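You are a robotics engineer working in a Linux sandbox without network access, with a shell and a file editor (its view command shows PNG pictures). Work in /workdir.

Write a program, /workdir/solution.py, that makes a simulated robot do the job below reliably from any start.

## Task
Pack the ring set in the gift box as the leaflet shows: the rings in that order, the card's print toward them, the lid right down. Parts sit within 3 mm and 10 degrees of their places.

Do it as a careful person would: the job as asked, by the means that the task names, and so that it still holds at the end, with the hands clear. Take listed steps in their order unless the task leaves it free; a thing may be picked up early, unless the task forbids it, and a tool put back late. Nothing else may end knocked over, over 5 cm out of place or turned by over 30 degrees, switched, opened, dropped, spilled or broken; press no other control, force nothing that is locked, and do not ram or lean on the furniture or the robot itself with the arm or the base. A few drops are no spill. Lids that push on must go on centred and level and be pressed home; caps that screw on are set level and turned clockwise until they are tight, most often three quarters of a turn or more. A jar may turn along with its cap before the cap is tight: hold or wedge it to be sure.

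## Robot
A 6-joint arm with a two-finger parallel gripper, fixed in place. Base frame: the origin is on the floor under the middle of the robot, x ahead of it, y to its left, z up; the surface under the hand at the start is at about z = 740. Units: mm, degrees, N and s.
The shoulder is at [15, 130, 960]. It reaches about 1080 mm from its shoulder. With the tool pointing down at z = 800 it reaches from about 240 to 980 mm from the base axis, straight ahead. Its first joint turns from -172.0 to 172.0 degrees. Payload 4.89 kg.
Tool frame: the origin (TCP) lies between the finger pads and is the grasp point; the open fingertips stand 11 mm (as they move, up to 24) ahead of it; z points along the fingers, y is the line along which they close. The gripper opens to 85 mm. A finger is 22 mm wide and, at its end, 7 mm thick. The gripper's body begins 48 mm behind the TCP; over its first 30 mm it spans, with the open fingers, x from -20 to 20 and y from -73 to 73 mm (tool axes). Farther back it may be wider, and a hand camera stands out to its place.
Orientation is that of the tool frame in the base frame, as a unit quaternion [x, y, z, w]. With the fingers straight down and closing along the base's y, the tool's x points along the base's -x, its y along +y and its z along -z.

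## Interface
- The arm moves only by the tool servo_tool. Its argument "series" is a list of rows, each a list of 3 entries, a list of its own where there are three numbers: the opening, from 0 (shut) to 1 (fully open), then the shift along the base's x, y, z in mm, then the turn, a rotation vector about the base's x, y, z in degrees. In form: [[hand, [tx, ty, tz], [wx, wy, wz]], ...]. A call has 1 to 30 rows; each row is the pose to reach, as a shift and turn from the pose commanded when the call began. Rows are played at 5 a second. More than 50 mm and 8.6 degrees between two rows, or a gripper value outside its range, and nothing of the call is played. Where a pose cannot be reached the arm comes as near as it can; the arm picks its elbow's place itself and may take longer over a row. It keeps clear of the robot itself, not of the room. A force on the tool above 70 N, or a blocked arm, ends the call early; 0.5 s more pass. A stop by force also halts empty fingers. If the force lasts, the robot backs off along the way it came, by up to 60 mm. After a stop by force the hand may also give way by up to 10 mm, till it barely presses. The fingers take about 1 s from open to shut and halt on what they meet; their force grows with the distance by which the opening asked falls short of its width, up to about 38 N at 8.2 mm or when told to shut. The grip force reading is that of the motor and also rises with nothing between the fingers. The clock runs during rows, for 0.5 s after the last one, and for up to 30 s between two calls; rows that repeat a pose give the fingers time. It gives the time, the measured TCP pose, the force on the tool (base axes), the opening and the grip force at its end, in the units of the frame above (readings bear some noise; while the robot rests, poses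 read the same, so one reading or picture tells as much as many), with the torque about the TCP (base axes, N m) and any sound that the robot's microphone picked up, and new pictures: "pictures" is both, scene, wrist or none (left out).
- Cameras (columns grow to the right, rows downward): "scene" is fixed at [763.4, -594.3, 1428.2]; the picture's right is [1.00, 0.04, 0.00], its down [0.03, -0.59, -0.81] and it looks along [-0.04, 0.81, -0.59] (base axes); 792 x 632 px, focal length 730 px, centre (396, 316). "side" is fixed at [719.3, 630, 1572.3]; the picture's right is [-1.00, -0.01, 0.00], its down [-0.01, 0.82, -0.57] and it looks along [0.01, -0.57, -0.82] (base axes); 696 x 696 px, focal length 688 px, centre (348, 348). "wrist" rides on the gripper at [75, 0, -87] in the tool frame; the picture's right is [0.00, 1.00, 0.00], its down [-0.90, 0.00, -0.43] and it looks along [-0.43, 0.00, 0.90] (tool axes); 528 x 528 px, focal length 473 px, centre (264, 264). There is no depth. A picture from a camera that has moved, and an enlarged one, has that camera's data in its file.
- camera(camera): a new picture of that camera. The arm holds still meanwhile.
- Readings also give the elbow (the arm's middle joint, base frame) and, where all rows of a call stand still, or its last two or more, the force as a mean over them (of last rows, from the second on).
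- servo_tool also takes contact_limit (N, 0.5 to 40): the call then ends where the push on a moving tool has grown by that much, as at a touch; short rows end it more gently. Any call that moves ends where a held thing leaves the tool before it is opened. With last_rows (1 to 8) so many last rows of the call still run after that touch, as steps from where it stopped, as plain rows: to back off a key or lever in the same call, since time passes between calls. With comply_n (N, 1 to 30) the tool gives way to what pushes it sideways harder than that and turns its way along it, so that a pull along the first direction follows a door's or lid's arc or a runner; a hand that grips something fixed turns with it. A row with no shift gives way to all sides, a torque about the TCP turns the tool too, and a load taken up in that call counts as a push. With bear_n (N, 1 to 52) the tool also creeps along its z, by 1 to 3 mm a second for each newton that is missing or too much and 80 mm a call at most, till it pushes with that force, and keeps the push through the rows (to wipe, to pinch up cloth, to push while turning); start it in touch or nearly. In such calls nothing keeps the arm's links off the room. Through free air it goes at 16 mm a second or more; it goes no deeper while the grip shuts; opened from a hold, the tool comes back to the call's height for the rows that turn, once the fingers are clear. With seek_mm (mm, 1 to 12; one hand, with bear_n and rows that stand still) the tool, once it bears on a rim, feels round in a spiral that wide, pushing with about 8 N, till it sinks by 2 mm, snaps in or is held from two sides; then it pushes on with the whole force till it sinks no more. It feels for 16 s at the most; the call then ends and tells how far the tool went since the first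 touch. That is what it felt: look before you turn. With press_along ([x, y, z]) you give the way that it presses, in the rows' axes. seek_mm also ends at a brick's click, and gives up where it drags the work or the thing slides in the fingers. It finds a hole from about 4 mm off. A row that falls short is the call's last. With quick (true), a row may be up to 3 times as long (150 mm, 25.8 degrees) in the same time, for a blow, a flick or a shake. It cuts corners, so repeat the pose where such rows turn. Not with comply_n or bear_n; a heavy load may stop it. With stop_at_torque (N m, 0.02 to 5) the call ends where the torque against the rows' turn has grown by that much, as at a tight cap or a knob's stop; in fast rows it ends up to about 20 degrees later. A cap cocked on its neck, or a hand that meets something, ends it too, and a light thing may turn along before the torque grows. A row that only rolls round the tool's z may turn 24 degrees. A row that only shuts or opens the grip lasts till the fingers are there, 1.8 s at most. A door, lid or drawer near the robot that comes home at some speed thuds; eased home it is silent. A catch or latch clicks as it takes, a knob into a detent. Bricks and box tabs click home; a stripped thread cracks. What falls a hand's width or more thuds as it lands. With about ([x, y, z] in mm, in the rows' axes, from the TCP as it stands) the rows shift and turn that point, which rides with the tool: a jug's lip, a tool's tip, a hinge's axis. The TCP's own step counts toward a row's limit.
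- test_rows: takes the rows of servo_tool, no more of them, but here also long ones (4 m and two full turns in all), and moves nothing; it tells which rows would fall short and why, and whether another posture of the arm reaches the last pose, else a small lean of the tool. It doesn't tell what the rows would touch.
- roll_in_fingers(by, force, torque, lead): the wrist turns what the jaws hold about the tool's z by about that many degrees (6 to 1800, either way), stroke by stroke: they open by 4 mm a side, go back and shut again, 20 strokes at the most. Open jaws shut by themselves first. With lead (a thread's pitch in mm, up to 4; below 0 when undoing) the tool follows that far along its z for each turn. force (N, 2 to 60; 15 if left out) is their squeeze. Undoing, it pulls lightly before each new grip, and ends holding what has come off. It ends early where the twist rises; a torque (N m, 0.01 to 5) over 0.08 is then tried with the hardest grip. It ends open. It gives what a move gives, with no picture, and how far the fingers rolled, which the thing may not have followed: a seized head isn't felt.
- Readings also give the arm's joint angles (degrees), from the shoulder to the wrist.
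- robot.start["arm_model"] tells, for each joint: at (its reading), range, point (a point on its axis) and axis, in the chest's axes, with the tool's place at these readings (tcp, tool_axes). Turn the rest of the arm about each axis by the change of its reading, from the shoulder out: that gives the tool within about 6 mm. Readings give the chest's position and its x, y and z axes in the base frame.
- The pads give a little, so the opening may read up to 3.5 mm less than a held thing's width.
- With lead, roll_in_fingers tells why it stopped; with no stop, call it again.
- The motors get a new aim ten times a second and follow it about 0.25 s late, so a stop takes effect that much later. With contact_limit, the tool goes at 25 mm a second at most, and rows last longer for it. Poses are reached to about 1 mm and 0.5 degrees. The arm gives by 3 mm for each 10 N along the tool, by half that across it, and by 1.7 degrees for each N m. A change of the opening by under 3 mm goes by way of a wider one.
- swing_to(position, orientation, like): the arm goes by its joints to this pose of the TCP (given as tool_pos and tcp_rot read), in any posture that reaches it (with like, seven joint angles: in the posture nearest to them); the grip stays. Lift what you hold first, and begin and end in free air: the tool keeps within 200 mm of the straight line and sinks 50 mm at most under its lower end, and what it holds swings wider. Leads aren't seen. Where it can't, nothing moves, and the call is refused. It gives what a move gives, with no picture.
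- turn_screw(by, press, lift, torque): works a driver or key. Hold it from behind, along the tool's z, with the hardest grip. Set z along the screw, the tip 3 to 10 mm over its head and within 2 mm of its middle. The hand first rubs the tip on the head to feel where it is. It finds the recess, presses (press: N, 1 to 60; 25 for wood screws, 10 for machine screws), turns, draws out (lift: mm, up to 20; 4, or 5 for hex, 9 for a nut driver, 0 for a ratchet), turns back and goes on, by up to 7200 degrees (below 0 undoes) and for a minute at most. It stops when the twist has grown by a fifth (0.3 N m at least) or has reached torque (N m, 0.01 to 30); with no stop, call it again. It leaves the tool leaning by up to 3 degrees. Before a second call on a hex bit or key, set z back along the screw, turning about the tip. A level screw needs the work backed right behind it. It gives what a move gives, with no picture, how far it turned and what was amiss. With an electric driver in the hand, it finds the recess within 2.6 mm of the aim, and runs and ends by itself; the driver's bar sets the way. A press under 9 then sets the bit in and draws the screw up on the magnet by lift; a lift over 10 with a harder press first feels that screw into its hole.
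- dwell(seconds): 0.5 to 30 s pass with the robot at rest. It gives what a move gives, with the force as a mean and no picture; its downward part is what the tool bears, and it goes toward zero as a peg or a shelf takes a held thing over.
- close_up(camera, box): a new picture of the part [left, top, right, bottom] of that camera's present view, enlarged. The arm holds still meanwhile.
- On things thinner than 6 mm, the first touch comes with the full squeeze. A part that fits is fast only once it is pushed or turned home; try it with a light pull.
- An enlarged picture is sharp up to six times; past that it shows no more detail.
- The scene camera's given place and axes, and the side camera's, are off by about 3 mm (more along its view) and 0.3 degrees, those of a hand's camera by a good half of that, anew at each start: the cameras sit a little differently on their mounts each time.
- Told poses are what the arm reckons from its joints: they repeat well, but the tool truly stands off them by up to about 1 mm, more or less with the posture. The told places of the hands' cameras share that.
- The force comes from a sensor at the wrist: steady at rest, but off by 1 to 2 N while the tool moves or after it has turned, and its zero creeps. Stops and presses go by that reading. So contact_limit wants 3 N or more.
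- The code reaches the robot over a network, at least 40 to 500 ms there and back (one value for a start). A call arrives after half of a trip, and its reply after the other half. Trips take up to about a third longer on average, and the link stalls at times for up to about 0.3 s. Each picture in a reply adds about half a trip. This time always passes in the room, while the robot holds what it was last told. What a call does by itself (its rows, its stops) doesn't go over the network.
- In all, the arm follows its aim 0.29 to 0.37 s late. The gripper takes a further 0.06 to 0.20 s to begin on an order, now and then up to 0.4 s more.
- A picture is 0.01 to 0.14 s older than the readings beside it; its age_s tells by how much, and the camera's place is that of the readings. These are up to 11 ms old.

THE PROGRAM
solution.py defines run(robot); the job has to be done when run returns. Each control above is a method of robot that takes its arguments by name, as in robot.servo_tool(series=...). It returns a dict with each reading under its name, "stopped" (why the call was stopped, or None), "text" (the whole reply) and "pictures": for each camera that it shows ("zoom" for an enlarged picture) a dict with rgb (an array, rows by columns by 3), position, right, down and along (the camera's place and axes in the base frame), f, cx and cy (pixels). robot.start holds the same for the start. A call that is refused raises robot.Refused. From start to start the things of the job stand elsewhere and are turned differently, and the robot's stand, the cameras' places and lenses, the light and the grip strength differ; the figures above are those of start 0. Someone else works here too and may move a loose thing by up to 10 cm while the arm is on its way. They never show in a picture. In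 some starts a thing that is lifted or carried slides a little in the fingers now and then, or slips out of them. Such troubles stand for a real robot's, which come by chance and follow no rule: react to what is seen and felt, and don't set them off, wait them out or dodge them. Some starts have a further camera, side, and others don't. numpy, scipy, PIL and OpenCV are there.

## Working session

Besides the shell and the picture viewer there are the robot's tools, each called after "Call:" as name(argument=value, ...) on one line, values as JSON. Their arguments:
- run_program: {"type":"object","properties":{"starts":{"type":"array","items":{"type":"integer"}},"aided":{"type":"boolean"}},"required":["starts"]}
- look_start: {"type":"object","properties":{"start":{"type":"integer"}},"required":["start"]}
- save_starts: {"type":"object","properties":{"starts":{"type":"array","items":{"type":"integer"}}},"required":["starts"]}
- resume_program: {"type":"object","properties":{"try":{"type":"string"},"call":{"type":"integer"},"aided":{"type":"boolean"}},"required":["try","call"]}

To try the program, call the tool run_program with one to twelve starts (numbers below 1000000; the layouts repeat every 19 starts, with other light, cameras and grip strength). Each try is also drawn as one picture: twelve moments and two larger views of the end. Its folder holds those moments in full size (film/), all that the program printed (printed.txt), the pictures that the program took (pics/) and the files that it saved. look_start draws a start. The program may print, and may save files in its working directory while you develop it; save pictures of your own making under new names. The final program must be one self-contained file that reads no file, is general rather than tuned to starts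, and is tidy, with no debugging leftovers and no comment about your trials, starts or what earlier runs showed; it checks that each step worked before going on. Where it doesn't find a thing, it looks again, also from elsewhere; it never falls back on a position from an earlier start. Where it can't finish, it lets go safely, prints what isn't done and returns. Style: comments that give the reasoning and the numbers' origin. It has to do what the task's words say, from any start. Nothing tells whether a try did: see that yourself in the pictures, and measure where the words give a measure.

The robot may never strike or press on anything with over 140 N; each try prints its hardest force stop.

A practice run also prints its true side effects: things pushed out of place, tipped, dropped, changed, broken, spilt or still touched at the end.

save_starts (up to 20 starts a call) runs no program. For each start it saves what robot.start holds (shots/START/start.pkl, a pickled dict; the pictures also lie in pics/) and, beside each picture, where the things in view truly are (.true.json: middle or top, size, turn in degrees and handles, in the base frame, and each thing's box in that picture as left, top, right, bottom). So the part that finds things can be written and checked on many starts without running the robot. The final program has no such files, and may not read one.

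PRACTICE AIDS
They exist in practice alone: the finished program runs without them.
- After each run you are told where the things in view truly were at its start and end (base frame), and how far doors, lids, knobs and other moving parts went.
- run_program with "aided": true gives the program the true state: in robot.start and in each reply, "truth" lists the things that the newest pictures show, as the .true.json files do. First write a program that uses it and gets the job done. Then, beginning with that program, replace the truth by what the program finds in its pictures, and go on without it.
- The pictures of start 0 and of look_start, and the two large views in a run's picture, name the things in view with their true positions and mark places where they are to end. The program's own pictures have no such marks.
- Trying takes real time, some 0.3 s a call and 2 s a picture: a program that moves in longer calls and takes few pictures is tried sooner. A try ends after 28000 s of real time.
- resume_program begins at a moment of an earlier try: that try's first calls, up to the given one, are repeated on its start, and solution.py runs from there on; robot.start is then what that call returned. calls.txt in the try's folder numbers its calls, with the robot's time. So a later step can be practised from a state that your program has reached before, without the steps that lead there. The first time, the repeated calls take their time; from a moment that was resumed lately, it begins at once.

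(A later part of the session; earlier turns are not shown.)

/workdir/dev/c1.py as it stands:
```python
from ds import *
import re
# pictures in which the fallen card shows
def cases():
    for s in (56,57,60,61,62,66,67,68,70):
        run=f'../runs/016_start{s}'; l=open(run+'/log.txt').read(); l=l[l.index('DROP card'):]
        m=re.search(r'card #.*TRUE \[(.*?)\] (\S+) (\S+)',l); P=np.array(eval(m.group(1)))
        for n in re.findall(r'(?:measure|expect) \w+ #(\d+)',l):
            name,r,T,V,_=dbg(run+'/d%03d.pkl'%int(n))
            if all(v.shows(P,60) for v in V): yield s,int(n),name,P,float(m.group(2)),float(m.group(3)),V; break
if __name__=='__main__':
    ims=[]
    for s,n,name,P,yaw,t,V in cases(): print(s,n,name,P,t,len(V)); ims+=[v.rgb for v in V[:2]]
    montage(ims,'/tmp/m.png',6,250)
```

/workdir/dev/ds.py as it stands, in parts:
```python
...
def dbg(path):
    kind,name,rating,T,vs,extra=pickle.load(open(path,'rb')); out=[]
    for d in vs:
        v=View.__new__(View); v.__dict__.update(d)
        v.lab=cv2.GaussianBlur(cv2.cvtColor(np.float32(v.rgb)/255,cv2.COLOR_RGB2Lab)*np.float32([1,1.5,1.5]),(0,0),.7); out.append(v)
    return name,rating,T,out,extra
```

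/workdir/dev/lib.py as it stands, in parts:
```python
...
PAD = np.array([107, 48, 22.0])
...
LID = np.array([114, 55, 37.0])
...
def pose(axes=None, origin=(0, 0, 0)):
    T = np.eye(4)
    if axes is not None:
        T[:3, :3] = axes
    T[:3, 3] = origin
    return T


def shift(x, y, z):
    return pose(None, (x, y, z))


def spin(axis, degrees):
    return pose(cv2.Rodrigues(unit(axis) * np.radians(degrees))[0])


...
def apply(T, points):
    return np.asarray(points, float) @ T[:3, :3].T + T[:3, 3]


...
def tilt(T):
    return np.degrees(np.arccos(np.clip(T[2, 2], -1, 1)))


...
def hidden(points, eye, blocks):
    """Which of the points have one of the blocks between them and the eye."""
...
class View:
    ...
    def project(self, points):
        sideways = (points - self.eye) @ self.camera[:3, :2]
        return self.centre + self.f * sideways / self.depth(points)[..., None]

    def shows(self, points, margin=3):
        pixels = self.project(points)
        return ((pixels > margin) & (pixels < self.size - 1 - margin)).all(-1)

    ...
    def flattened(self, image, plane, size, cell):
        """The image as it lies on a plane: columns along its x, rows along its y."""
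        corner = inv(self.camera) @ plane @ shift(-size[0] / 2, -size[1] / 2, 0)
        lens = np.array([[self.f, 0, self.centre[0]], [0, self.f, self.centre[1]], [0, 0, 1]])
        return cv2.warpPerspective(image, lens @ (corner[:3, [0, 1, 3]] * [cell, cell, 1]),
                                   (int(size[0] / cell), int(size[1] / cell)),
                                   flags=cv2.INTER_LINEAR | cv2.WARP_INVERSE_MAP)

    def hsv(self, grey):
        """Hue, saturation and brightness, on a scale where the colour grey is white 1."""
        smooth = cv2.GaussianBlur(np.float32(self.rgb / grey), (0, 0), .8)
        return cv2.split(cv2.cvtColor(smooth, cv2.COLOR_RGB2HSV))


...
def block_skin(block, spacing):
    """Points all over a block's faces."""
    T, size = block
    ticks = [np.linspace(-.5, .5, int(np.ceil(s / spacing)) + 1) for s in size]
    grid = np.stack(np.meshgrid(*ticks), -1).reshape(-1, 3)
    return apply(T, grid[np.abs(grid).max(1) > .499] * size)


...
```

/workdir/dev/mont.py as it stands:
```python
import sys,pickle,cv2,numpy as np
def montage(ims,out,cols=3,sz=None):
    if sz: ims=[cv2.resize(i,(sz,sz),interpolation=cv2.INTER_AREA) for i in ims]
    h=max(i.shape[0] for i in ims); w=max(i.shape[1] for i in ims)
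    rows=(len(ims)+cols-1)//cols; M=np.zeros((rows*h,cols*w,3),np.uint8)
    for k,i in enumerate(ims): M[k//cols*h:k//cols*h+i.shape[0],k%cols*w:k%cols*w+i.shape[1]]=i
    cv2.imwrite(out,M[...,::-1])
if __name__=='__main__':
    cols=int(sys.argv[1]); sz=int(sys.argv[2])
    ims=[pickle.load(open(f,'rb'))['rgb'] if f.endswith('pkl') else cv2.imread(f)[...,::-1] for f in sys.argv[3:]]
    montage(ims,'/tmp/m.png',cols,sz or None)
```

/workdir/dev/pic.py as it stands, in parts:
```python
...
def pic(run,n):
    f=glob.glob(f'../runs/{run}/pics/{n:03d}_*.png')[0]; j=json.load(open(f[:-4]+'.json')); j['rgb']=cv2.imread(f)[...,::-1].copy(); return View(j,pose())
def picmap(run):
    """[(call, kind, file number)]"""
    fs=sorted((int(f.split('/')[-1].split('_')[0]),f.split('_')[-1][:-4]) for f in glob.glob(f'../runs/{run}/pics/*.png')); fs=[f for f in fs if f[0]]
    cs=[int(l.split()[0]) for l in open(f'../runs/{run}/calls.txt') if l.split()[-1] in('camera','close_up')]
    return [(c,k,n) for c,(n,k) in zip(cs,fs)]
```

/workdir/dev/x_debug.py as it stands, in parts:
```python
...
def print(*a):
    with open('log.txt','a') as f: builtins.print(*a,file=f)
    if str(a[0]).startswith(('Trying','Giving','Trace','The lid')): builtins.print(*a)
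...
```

```bash
cd /workdir/dev; ls ../runs | tail -14; cat ds.py ed.py show.sh sh2.sh st.py; grep -h "tumbled pad" ../runs/027_*/log.txt | cut -c1-170 | head -40
```

```text
025_start60
026_start60
027_start58
027_start59
027_start63
027_start64
027_start65
027_start69
027_start71
027_start72
027_start73
027_start74
027_start75
027_start76
import pickle,glob,sys,time
from lib import *
from mont import montage
np.set_printoptions(precision=2,suppress=True,linewidth=190)
def data(s): return pickle.load(open(glob.glob(f'../runs/00[567]_start{s}/data.pkl')[0],'rb'))
def views(d,tag,err=None):
    o=[]
    for p in d['pics']:
        if p['tag']==tag:
            v=View(p['pic'],pose() if err is None else err); v.w=p['w']; v.truth=p['truth']
            v.tool=v.told@inv(WRIST_CAMERA) if 'box_' not in tag else p['aim']
            v.blocks=placed(v.tool,hand_blocks(v.w)); o.append(v)
    return o
def calib(d):
    F=views(d,'finger')+views(d,'boxF'); V=F+views(d,'box')
    e,T=fit_mount(V,[(v,finger_outline(v.w),v.tool) for v in F])
    e2,T=fit_mount(V,[(v,finger_outline(v.w),v.tool) for v in F],box_outline,d['board']@shift(0,40,8))
    return e,e2,T,V
def draw(v,outline,T,im=None,col=(255,0,0)):
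    im=v.rgb.copy() if im is None else im
    P,a,off,cl=find_edges(v,outline,T,.5)
    for p,c in zip(v.project(P),cl): cv2.circle(im,tuple(np.int32(np.round(p*16))),16,col if c>.5 else (0,0,255),-1,cv2.LINE_AA,4)
    return im
try: CAL=pickle.load(open('cal.pkl','rb'))
except Exception: CAL={}
def dbg(path):
    kind,name,rating,T,vs,extra=pickle.load(open(path,'rb')); out=[]
    for d in vs:
        v=View.__new__(View); v.__dict__.update(d)
        v.lab=cv2.GaussianBlur(cv2.cvtColor(np.float32(v.rgb)/255,cv2.COLOR_RGB2Lab)*np.float32([1,1.5,1.5]),(0,0),.7); out.append(v)
    return name,rating,T,out,extra
def sub(f,a,b,n=1):
    p='/workdir/dev/'+(f if f.startswith('x_') else 'src/'+[x for x in __import__('os').listdir('/workdir/dev/src') if x.startswith(f)][0])
    s=open(p).read(); assert s.count(a)==n,(f,s.count(a),a[:70]); open(p,'w').write(s.replace(a,b))
def between(f,a,z,b):
    p='/workdir/dev/src/'+[x for x in __import__('os').listdir('/workdir/dev/src') if x.startswith(f)][0]
    s=open(p).read(); assert s.count(a)==1,(f,s.count(a),a[:70]); i=s.index(a); j=s.index(z,i+1) if z else len(s); open(p,'w').write(s[:i]+b+s[j:])
#!/bin/bash
f=/workdir/runs/$1/log.txt; [ -f $f ] || f=/workdir/runs/$1/printed.txt
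grep -v -e '] fixed' $f | grep -E "${2:-.}" | cut -c1-${3:-170}
#!/bin/bash
# run, start regex, lines : only accepted-looking ratings and actions
./show.sh $1 . 250 | sed -n "/$2/,\$p" | grep -v -e 'stock' -e settled -e 'plan [a-z]* \(90\|140\)$' -e NOTE -e '] home' -e '] target' | grep -v -E '(expect|measure|tumbled) [a-z]+ #[0-9]+ 0\.[0-5]' | sed -E 's/ F \[.*//; s/ +/ /g; s/\.0([],])/\1/g; s/ [0-9]+s\]/]/; s/ d \[.*//' | uniq | head -${3:-20}
import cv2,numpy as np,sys,glob
a=[cv2.imread(glob.glob('/workdir/runs/%s/d%03d_*.jpg'%(f.split(':')[0],int(f.split(':')[1])))[0]) for f in sys.argv[1:]]
w=max(x.shape[1] for x in a)
M=np.vstack([np.pad(x,((0,0),(0,w-x.shape[1]),(0,0))) for x in a]); s=min(1,1400/max(M.shape))
cv2.imwrite('/tmp/m.png',cv2.resize(M,None,fx=s,fy=s,interpolation=cv2.INTER_AREA))
[101 268s] tumbled pad #20 0.74/2 at [904.6 108.3 764.3] yaw 135.0 tilt 6.6 TRUE [804.0, 213.0, 763.0] -166.0 0
[91 199s] tumbled pad #15 0.97/2 at [813.8  13.  777.9] yaw -160.4 tilt 164.1 TRUE [814.0, 13.0, 778.0] 20.0 16
[92 205s] tumbled pad #13 0.62/2 at [725.7  74.1 762.1] yaw -45.7 tilt 178.7 TRUE [632.0, 202.0, 763.0] 38.0 0
[94 212s] tumbled pad #16 0.56/3 at [724.7  73.8 763.8] yaw 134.9 tilt 179.8 TRUE [632.0, 202.0, 763.0] 38.0 0
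[96 222s] tumbled pad #19 0.45/4 at [725.6  74.5 762.4] yaw 135.0 tilt 4.7 TRUE [632.0, 202.0, 763.0] 38.0 0
[90 200s] tumbled pad #13 0.64/2 at [819.6  13.7 795.2] yaw 134.4 tilt 64.6 TRUE [708.0, 136.0, 765.0] -124.0 4
[92 208s] tumbled pad #16 0.00/3 at [799.2   2.1 764.2] yaw -45.0 tilt 162.3 TRUE [708.0, 136.0, 765.0] -124.0 4
[94 218s] tumbled pad #19 0.65/4 at [796.4   4.7 760.6] yaw -45.0 tilt 1.1 TRUE [708.0, 136.0, 765.0] -124.0 4
[195 283s] tumbled pad #16 0.54/2 at [714.7 211.2 794.5] yaw 69.0 tilt 51.8 TRUE [633.0, 240.0, 763.0] 142.0 0
[198 290s] tumbled pad #19 0.74/3 at [722.4  76.5 764.6] yaw 135.1 tilt 174.4 TRUE [633.0, 240.0, 763.0] 142.0 0
[398 459s] tumbled pad #26 0.00/2 at [724.   78.2 760.6] yaw 135.0 tilt 171.3 TRUE [633.0, 240.0, 763.0] 142.0 0
[404 469s] tumbled pad #29 0.55/2 at [720.2  73.9 768.6] yaw -45.0 tilt 179.9 TRUE [633.0, 240.0, 763.0] 142.0 0
[407 477s] tumbled pad #32 0.56/3 at [723.8  74.7 764. ] yaw 135.1 tilt 4.2 TRUE [633.0, 240.0, 763.0] 142.0 0
[410 487s] tumbled pad #35 0.52/4 at [722.3  76.4 762.9] yaw 135.0 tilt 9.3 TRUE [633.0, 240.0, 763.0] 142.0 0
[441 550s] tumbled pad #40 0.75/2 at [664.  183.4 762.4] yaw -159.4 tilt 179.6 TRUE [664.0, 184.0, 763.0] -159.0 0
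[111 224s] tumbled pad #13 0.75/2 at [798.2 142.  763.8] yaw 135.0 tilt 6.3 TRUE [662.0, 195.0, 772.0] -21.0 13
[133 269s] tumbled pad #19 0.59/2 at [797.1 140.5 765. ] yaw 134.9 tilt 0.2 TRUE [662.0, 195.0, 772.0] -21.0 13
[136 280s] tumbled pad #22 0.52/3 at [797.1 140.6 765. ] yaw 135.0 tilt 179.8 TRUE [662.0, 195.0, 772.0] -21.0 13
[138 290s] tumbled pad #25 0.43/4 at [791.9 145.2 759.6] yaw -44.1 tilt 8.1 TRUE [662.0, 195.0, 772.0] -21.0 13
[142 307s] tumbled pad #28 0.56/2 at [796.6 147.4 763.7] yaw -45.0 tilt 175.3 TRUE [662.0, 195.0, 772.0] -21.0 13
[144 314s] tumbled pad #31 0.48/3 at [795.4 142.7 764.7] yaw 135.0 tilt 178.5 TRUE [662.0, 195.0, 772.0] -21.0 13
[146 325s] tumbled pad #34 0.36/4 at [794.3 144.4 773.5] yaw 136.6 tilt 167.1 TRUE [662.0, 195.0, 772.0] -21.0 13
[91 228s] tumbled pad #13 0.95/2 at [745.9 126.6 778.7] yaw -55.7 tilt 179.7 TRUE [746.0, 126.0, 779.0] -56.0 0
[90 197s] tumbled pad #13 0.50/2 at [826.8 180.8 769.5] yaw 135.2 tilt 179.3 TRUE [663.0, 325.0, 763.0] -81.0 0
[92 204s] tumbled pad #16 0.00/3 at [828.3 182.2 760.9] yaw -45.0 tilt 10.9 TRUE [663.0, 325.0, 763.0] -81.0 0
[94 213s] tumbled pad #19 0.37/4 at [836.1 181.5 760.6] yaw 130.4 tilt 9.3 TRUE [663.0, 325.0, 763.0] -81.0 0
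```

```bash
cd /workdir/dev; sed -n 1,30p c5.py; sed -n 1,12p c2.py; cat pic.py; ls ../runs | sed 's/_.*//' | uniq -c | tr '\n' ' '; nproc
```

```text
from c2 import *
from pic import pic,picmap
def grey_of(run,B):
    n=[n for c,k,n in picmap(run) if k=='wrist'][1]; v=pic(run,n); return np.median(v.flattened(v.rgb,B,(300,160),3),(0,1))
if __name__=='__main__':
  good=[];bad=[]
  for f in sorted(glob.glob('../runs/01[56]_start*/log.txt')):
    run=f.split('/')[2]; s=int(run[9:]); l=open(f).read(); g=grey_of(run,board(s,run[:3])); k=0
    for m in re.finditer(r'(?:measure|expect) card #(\d+) (0.[6-9]\d).*TRUE \[(.*?)\]',l):
        name,r,T,V,_=dbg(f[:-7]+'d%03d.pkl'%int(m.group(1))); ok=np.linalg.norm(T[:3,3]-eval(m.group(3)))<4
        k+=ok
        if ok and k>4: continue
        for v in V:
            if abs(unit(v.eye-T[:3,3])@T[:3,1])<.3: continue
            P=T@spin(X,90)@shift(0,0,0); h,sa,va=(v.flattened(c,P,(46,24),.5) for c in v.hsv(g)); L=v.flattened(v.lab[...,0],P,(46,24),.2); ink=(L<.6*cv2.dilate(L,np.ones((1,15)))).mean()
            kraft=((h>18)&(h<37)&(sa>.25)&(sa<.7)).mean()
            (good if ok else bad).append((s,r,np.median(h),np.median(sa),np.median(va),ink,kraft,(sa<.25).mean()))
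  good=np.array(good);bad=np.array(bad); fr=good[:,5]>.03
  for n,a in(('front',good[fr]),('back',good[~fr]),('bad',bad)): print(n,len(a)); print(np.percentile(a,[0,5,50,90,100],axis=0))
from c1 import *
def board(s,pre='016'):
    l=open(f'../runs/{pre}_start{s}/log.txt').read(); m=re.search(r'board \S+ \[ *(\S+) +(\S+) +(\S+) *\]',l); return shift(*map(float,m.groups()))@spin(Z,-45)
def poss(B):
    b=Bench(None); b.board=B; fl=b.floors()
    return lambda P: np.min([block_distance(P,k) for k in fl],0)>-3
if __name__=='__main__':
  for s,n,name,P,yaw,t,V in cases():
    t0=time.time(); g=tumbled_blocks(V,CARD,poss(board(s)),6); t1=time.time()
    r,T=best_fit(card_outline,[T for _,T in g],V,NARROWING[4:],least=.5)
    print(s,P,t,'%.1fs'%(t1-t0),[(round(a,2),int(np.linalg.norm(T[:3,3]-P))) for a,T in g],'->',round(r,2),T[:3,3]-P,round(tilt(T)))
from ds import *
import json
def pic(run,n):
    f=glob.glob(f'../runs/{run}/pics/{n:03d}_*.png')[0]; j=json.load(open(f[:-4]+'.json')); j['rgb']=cv2.imread(f)[...,::-1].copy(); return View(j,pose())
def picmap(run):
    """[(call, kind, file number)]"""
    fs=sorted((int(f.split('/')[-1].split('_')[0]),f.split('_')[-1][:-4]) for f in glob.glob(f'../runs/{run}/pics/*.png')); fs=[f for f in fs if f[0]]
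    cs=[int(l.split()[0]) for l in open(f'../runs/{run}/calls.txt') if l.split()[-1] in('camera','close_up')]
    return [(c,k,n) for c,(n,k) in zip(cs,fs)]
      1 002       1 003       1 004       1 005       9 006       9 007       1 008       2 009       1 010       1 011       3 012       1 013       4 014      12 015      10 016       1 021       1 022       1 023       1 024       1 025       1 026      12 027 2
```

```bash
cd /workdir/dev; cat > c8.py <<'EOF'
import re
from ds import *
from pic import pic,picmap
def board(run):
    l=open(f'../runs/{run}/log.txt').read(); m=re.search(r'board \S+ \[ *(\S+) +(\S+) +(\S+) *\]',l); return shift(*map(float,m.groups()))@spin(Z,-45)
def grey_of(run):
    n=[n for c,k,n in picmap(run) if k=='wrist'][1]; v=pic(run,n); g=np.median(v.flattened(v.rgb,board(run),(300,160),3),(0,1)); return g*min(1,255/1.4/g.max())
def colours(V,g,T,size):
    out=[]
    P=apply(T,block_skin((pose(),np.maximum(size-8,.1)),4))
    for v in V:
        Q=P[v.shows(P)&~hidden(P,v.eye,v.blocks)]
        c,r=np.int32(v.project(Q)).T
        out.append(np.array([ch[r,c] for ch in v.hsv(g)]))
    return np.concatenate(out,1)
def cases(name,pat='../runs/0[12]*_start*/log.txt',maxok=3,lo='0.[5-9]'):
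  for f in sorted(glob.glob(pat)):
    run=f.split('/')[2]; l=open(f).read(); k=0
    try: g=grey_of(run)
    except Exception as e: continue
    for m in re.finditer(r'(measure|expect|tumbled) %s #(\d+) (%s\d|1.00).*TRUE \[(.*?)\]'%(name,lo),l):
        _,r,T,V,_=dbg(f[:-7]+'d%03d.pkl'%int(m.group(2))); d=np.linalg.norm(T[:3,3]-eval(m.group(4))); ok=d<4
        k+=ok
        if ok and k>maxok and m.group(1)!='tumbled': continue
        yield run,int(m.group(2)),m.group(1),r,d,T,V,g
if __name__=='__main__':
  good=[];bad=[]
  for run,n,kind,r,d,T,V,g in cases('pad'):
    h,s,v=colours(V,g,T,PAD)
    row=(int(run[:3]),int(run[9:]),n,r,d,((s<.16)&(v>1.35)).mean(),((s<.25)&(v>1.1)).mean(),((s<.25)&(v>.9)).mean(),((h>190)&(h<245)&(s>.2)).mean())
    (good if d<4 else bad).append(row)
  print(np.percentile(good,[0,2,5,50,95,100],axis=0)); print(np.array(bad))
EOF
time python3 c8.py
```

```text
[[15.   39.    1.    0.72  0.12  0.    0.71  0.85  0.  ]
 [15.   39.    1.    0.82  0.21  0.29  0.78  0.86  0.  ]
 [15.   41.    1.    0.87  0.29  0.56  0.81  0.87  0.  ]
 [16.   60.    9.    0.95  1.04  0.84  0.88  0.9   0.  ]
 [27.   75.   20.    0.98  1.87  0.89  0.92  0.93  0.  ]
 [27.   76.   40.    0.99  2.07  0.91  0.93  0.95  0.  ]]
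[[ 16.    60.    14.     0.55  17.68   0.64   0.77   0.89   0.  ]
 [ 27.    59.    18.     0.52 142.36   0.     0.     0.     1.  ]
 [ 27.    59.    20.     0.74 145.2    0.     0.     0.     1.  ]
 [ 27.    59.    21.     0.74 145.21   0.     0.     0.     1.  ]
 [ 27.    59.    22.     0.74 145.25   0.     0.     0.     1.  ]
 [ 27.    59.    23.     0.74 145.22   0.     0.     0.     1.  ]
 [ 27.    59.    24.     0.7  145.12   0.     0.     0.     1.  ]
 [ 27.    64.    14.     0.55   8.9    0.86   0.9    0.95   0.  ]
 [ 27.    69.    13.     0.62 158.56   0.     0.     0.     1.  ]
 [ 27.    69.    16.     0.56 158.26   0.     0.     0.     1.  ]
 [ 27.    71.    13.     0.64 168.3    0.4    0.75   0.79   0.07]
 [ 27.    71.    19.     0.65 158.36   0.     0.     0.     1.  ]
 [ 27.    71.    35.     0.76 158.03   0.     0.     0.     1.  ]
 [ 27.    71.    48.     0.71 158.56   0.     0.     0.     1.  ]
 [ 27.    71.    49.     0.67 158.77   0.     0.     0.     1.  ]
 [ 27.    71.    62.     0.75 158.65   0.     0.     0.     1.  ]
 [ 27.    72.    16.     0.54  92.18   0.72   0.83   0.87   0.  ]
 [ 27.    72.    17.     0.56 188.49   0.     0.     0.     1.  ]
 [ 27.    72.    19.     0.74 186.35   0.     0.     0.     1.  ]
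 [ 27.    72.    21.     0.71 186.02   0.     0.     0.     1.  ]
 [ 27.    72.    29.     0.55 187.64   0.01   0.01   0.01   0.99]
 [ 27.    72.    32.     0.56 188.56   0.     0.     0.     1.  ]
 [ 27.    72.    35.     0.52 186.38   0.     0.     0.     1.  ]
 [ 27.    73.    13.     0.75 146.44   0.     0.     0.     1.  ]
 [ 27.    73.    14.     0.75 146.28   0.     0.     0.     1.  ]
 [ 27.    73.    15.     0.73 146.21   0.     0.     0.     1.  ]
 [ 27.    73.    19.     0.59 145.82   0.     0.     0.     1.  ]
 [ 27.    73.    22.     0.52 145.83   0.     0.01   0.01   0.99]
 [ 27.    73.    27.     0.52 148.9    0.07   0.7    0.91   0.  ]
 [ 27.    73.    28.     0.56 142.97   0.     0.     0.     1.  ]
 [ 27.    73.    33.     0.52 157.81   0.38   0.77   0.79   0.  ]
 [ 27.    74.    12.     0.67  18.27   0.8    0.91   0.93   0.  ]
 [ 27.    76.    13.     0.5  218.31   0.02   0.03   0.03   0.97]
 [ 27.    76.    14.     0.51 220.97   0.     0.     0.     1.  ]]
real	0m5.367s
user	0m4.872s
sys	0m0.467s
```

```bash
cd /workdir/dev; cat > c9.py <<'EOF'
from c8 import *
good=[];bad=[]
for run,n,kind,r,d,T,V,g in cases('lid'):
    h,s,v=colours(V,g,T,LID)
    row=(int(run[:3]),int(run[9:]),n,len(V),r,d,((v > .75) & (s < .36) & ~((h > 190) & (s > .25))).mean(),((s<.25)&(v>.9)).mean(),T[2,3],tilt(T))
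    (good if d<4 else bad).append(row)
print(len(good));print(np.percentile(good,[0,2,5,50,95,100],axis=0)); print(np.array(bad))
EOF
time python3 c9.py; for s in 64 74 76; do echo == $s; ./sh2.sh 027_start$s 'DROP lid' 22; done
```

```text
73
[[ 15.    39.     8.     2.     0.59   0.38   0.85   0.45 766.91   0.12]
 [ 15.    39.     8.     2.     0.6    0.4    0.93   0.49 767.     0.14]
 [ 15.    41.     8.     2.     0.67   0.53   0.96   0.55 767.08   0.16]
 [ 16.    58.    50.     2.     0.83   1.06   1.     0.95 770.41   0.74]
 [ 27.    75.4  199.2    2.     0.94   1.93   1.     1.   787.04  13.48]
 [ 27.    76.   245.     3.     0.97   2.31   1.     1.   792.41 179.17]]
[[ 27.    59.    10.     2.     0.54 410.93   0.36   0.05 804.31 118.49]
 [ 27.    64.   121.     2.     0.6   12.77   0.96   0.9  782.36  96.88]
 [ 27.    64.   122.     2.     0.51  12.29   0.94   0.78 783.57  98.11]
 [ 27.    64.   123.     2.     0.57  11.17   0.96   0.84 784.97  95.52]
 [ 27.    64.   128.     2.     0.52  13.3    0.95   0.88 781.43  95.42]
 [ 27.    64.   131.     2.     0.53  13.     0.93   0.77 781.55  95.09]
 [ 27.    64.   132.     2.     0.53  13.01   0.94   0.87 781.57  95.27]
 [ 27.    65.    64.     2.     0.51 115.67   0.92   0.87 804.83   4.75]
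 [ 27.    69.   119.     2.     0.64  20.58   1.     0.46 776.32  91.37]
 [ 27.    74.   249.     2.     0.66 121.08   0.91   0.81 820.17 139.55]
 [ 27.    74.   255.     3.     0.61 175.51   0.91   0.85 816.78 124.81]
 [ 27.    74.   261.     3.     0.5  145.15   0.57   0.17 779.91 102.93]
 [ 27.    74.   267.     2.     0.68 126.11   0.86   0.63 836.2  137.68]
 [ 27.    74.   279.     2.     0.68 124.5    0.66   0.31 763.16 168.38]
 [ 27.    74.   288.     4.     0.52 178.35   0.99   0.95 808.67 135.21]
 [ 27.    76.   162.     2.     0.56 122.18   0.01   0.   773.77 157.71]
 [ 27.    76.   168.     2.     0.58 234.56   0.32   0.28 794.72  67.14]
 [ 27.    76.   170.     3.     0.54 234.43   0.27   0.24 794.43  66.91]
 [ 27.    76.   174.     2.     0.62 101.84   0.61   0.13 763.87   8.81]
 [ 27.    76.   180.     3.     0.55  76.59   0.88   0.77 762.84  13.24]
 [ 27.    76.   183.     2.     0.57  67.44   0.89   0.86 797.75  84.12]
 [ 27.    76.   189.     2.     0.52  58.96   0.9    0.86 786.78 122.18]
 [ 27.    76.   207.     2.     0.54 154.04   0.01   0.   772.07   5.24]]
== 64
Trace DROP lid row 15 of 16
Trace card stuck injected drop
The card is in its place.
[456] expect pad #107 0.89/2 at [831.4 39.6 766.8] yaw -45.1 tilt 0.3 TRUE [832, 40, 767] -45.0 0
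[460] expect green #108 0.81/2 at [800. 61.6 779.9] yaw -44.8 tilt 1.0 TRUE [800, 62, 781] -45.0 0
[464] expect orange #109 0.82/2 at [817.5 43.2 780.2] yaw 134.5 tilt 0.2 TRUE [818, 44, 781] -45.0 0
[468] expect purple #110 0.87/2 at [835.5 25.7 780.3] yaw 135.5 tilt 0.4 TRUE [836, 26, 781] -45.0 0
[472] expect teal #111 0.88/2 at [853.5 7.8 780.2] yaw -44.7 tilt 0.4 TRUE [854, 8, 781] -45.0 0
[484] tumbled lid #114 0.82/2 at [918. -13.2 784.2] yaw 131.0 tilt 13.6 TRUE [919, -12, 785] 131.0 13
[488] expect lid #115 0.88/2 at [918.1 -13. 784.9] yaw 130.8 tilt 13.4 TRUE [919, -12, 785] 131.0 13
[488] plan lid 12 w 55.0 spare 16 cost 7 slants 7 10 goal [831.4 39.54 786.14]
[491] pressed lid [ 1.92 1.36 23.92 0.43 0.05 -0.07] w 0.0 29.8
[495] last lid #116 0.73/1 at [917.9 -13. 784.8] yaw 130.8 tilt 13.4 TRUE [918, -13, 785] 131.0 13
[498] gripped lid w 55.2 26.0
Trace DROP lid row 11 of 13
Trying again: injected drop.
[515] expect box #117 0.80/2 at [831.6 39.7 759.5] yaw -44.8 tilt 1.7 TRUE [832, 40, 760] -44.0 0
[519] expect green #118 0.89/2 at [798.3 61.3 780. ] yaw -44.3 tilt 2.8 TRUE [799, 62, 781] -44.0 4
[523] expect orange #119 0.89/2 at [816.5 43.9 780. ] yaw 135.2 tilt 1.5 TRUE [817, 45, 781] -44.0 0
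[527] measure lid #121 0.60/2 at [837.9 46.7 782.4] yaw 134.9 tilt 96.9 TRUE [831, 42, 792] 136.0 6
Trying again: the fingers can get no hold of the lid.
[543] expect green #126 0.86/2 at [798.4 61.3 780.2] yaw -44.5 tilt 3.3 TRUE [799, 62, 781] -44.0 4
== 74
Trace DROP lid row 6 of 15
Trying again: injected drop.
[858] tumbled lid #249 0.66/2 at [821.1 174.9 820.2] yaw -45.1 tilt 139.6 TRUE [836, 61, 782] -90.0 30
[864] tumbled lid #255 0.61/3 at [847. 232.7 816.8] yaw -48.7 tilt 124.8 TRUE [836, 61, 782] -90.0 30
Trying again: the fingers can get no hold of the lid.
[882] tumbled lid #267 0.68/2 at [801.2 169.4 836.2] yaw 135.2 tilt 137.7 TRUE [836, 61, 782] -90.0 30
[894] tumbled lid #279 0.68/2 at [812.3 181.8 763.2] yaw 134.9 tilt 168.4 TRUE [836, 61, 782] -90.0 30
Trying again: the fingers can get no hold of the lid.
Giving up: the fingers can get no hold of the lid. Not packed: lid.
== 76
Trace DROP lid row 5 of 20
Trying again: injected drop.
[828] measure lid #139 0.87/2 at [991.7 2.2 770.8] yaw 19.5 tilt 0.3 TRUE [991, 2, 770] 20.0 0
[832] expect lid #140 0.83/2 at [991.8 2.1 770.5] yaw 19.6 tilt 0.3 TRUE [991, 2, 770] 20.0 0
[832] plan lid 16 w 55.0 spare 16 cost 7 slants 10 10 goal [832.31 181.31 786.43]
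[836] pressed lid [ 0.13 0.1 23.29 -0.11 0.37 0.09] w 0.0 30.2
[840] last lid #141 0.75/1 at [991.8 2.1 770.4] yaw 19.6 tilt 0.3 TRUE [991, 2, 770] 20.0 0
[843] gripped lid w 54.9 38.3
Trace DROP lid row 13 of 20
Trying again: injected drop.
[860] expect card #142 0.94/2 at [844.5 193. 782.8] yaw -44.9 tilt 6.4 TRUE [844, 193, 783] -45.0 6
[904] tumbled lid #174 0.62/2 at [904.1 232.8 763.9] yaw 135.0 tilt 8.8 TRUE [877, 139, 793] 89.0 31
Trying again: the fingers can get no hold of the lid.
[958] tumbled lid #213 0.72/2 at [878.1 139.3 792.4] yaw -90.8 tilt 30.2 TRUE [877, 139, 793] 89.0 31
[962] expect lid #214 0.73/2 at [878. 139.2 792.4] yaw -90.8 tilt 31.0 TRUE [877, 139, 793] 89.0 31
Trying again: the fingers can get no hold of the lid.
Giving up: the fingers can get no hold of the lid. Not packed: lid.
real	0m3.995s
user	0m3.926s
sys	0m0.270s
```

```bash
cd /workdir/dev; cat > c10.py <<'EOF'
import re,glob,numpy as np,collections
D=collections.defaultdict(list)
for f in sorted(glob.glob('../runs/02[7]_start*/log.txt')):
    for m in re.finditer(r'(measure|expect|tumbled) (card|lid|pad) #(\d+) (\d.\d\d)/(\d) at \[(.*?)\].*TRUE \[(.*?)\]',open(f).read()):
        d=np.linalg.norm(np.array(m.group(6).split(),float)-eval(m.group(7)))
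        r=float(m.group(4))
        if r>.5: D[m.group(2),m.group(1),d<4].append('%d/%s'%(round(100*r),m.group(5)))
for k in sorted(D): 
    v=sorted(D[k]); print(k,len(v),' '.join(v[:14] if k[2] else v[-14:]))
EOF
python3 c10.py; python3 st.py 027_start64:121 027_start76:213 027_start74:247
```

```text
('card', 'expect', np.False_) 2 64/2 68/3
('card', 'expect', np.True_) 74 76/2 81/2 82/2 83/2 83/2 84/2 84/2 84/2 85/2 85/2 85/2 85/2 85/2 86/2
('card', 'measure', np.False_) 7 51/2 54/4 54/4 55/4 56/2 61/2 63/2
('card', 'measure', np.True_) 1 81/2
('card', 'tumbled', np.False_) 96 79/2 79/2 79/2 80/2 81/2 81/2 81/2 82/2 83/2 83/2 86/2 89/2 90/2 92/2
('card', 'tumbled', np.True_) 15 74/3 78/3 82/3 84/2 86/2 90/2 91/2 92/2 94/2 94/3 96/2 96/2 97/2 97/2
('lid', 'expect', np.False_) 4 51/2 52/2 53/2 53/2
('lid', 'expect', np.True_) 21 54/2 61/2 62/2 70/2 73/2 73/2 74/2 77/2 79/2 79/2 80/2 80/2 83/2 84/2
('lid', 'measure', np.False_) 3 57/2 60/2 64/2
('lid', 'measure', np.True_) 16 75/2 75/2 80/2 80/2 81/2 82/2 83/2 83/2 85/2 87/2 87/2 90/2 90/2 91/2
('lid', 'tumbled', np.False_) 15 52/2 52/4 54/2 54/2 54/3 55/3 56/2 57/2 58/2 61/3 62/2 66/2 68/2 68/2
('lid', 'tumbled', np.True_) 4 59/2 72/2 75/3 82/2
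('pad', 'expect', np.False_) 14 51/3 52/2 56/3 67/2 70/2 71/2 71/2 73/2 74/2 74/2 74/2 75/2 75/2 76/2
('pad', 'expect', np.True_) 35 100/2 72/2 81/2 81/2 82/2 82/2 86/2 87/2 88/2 89/2 90/2 90/2 91/2 92/2
('pad', 'measure', np.False_) 4 52/2 52/4 55/2 67/2
('pad', 'measure', np.True_) 16 72/2 87/2 88/2 91/2 92/2 93/2 93/2 94/2 95/2 95/2 95/2 95/2 95/2 96/2
('pad', 'tumbled', np.False_) 14 52/3 52/4 54/2 55/2 56/2 56/3 56/3 59/2 62/2 64/2 65/4 74/2 74/3 75/2
('pad', 'tumbled', np.True_) 3 75/2 95/2 97/2
```

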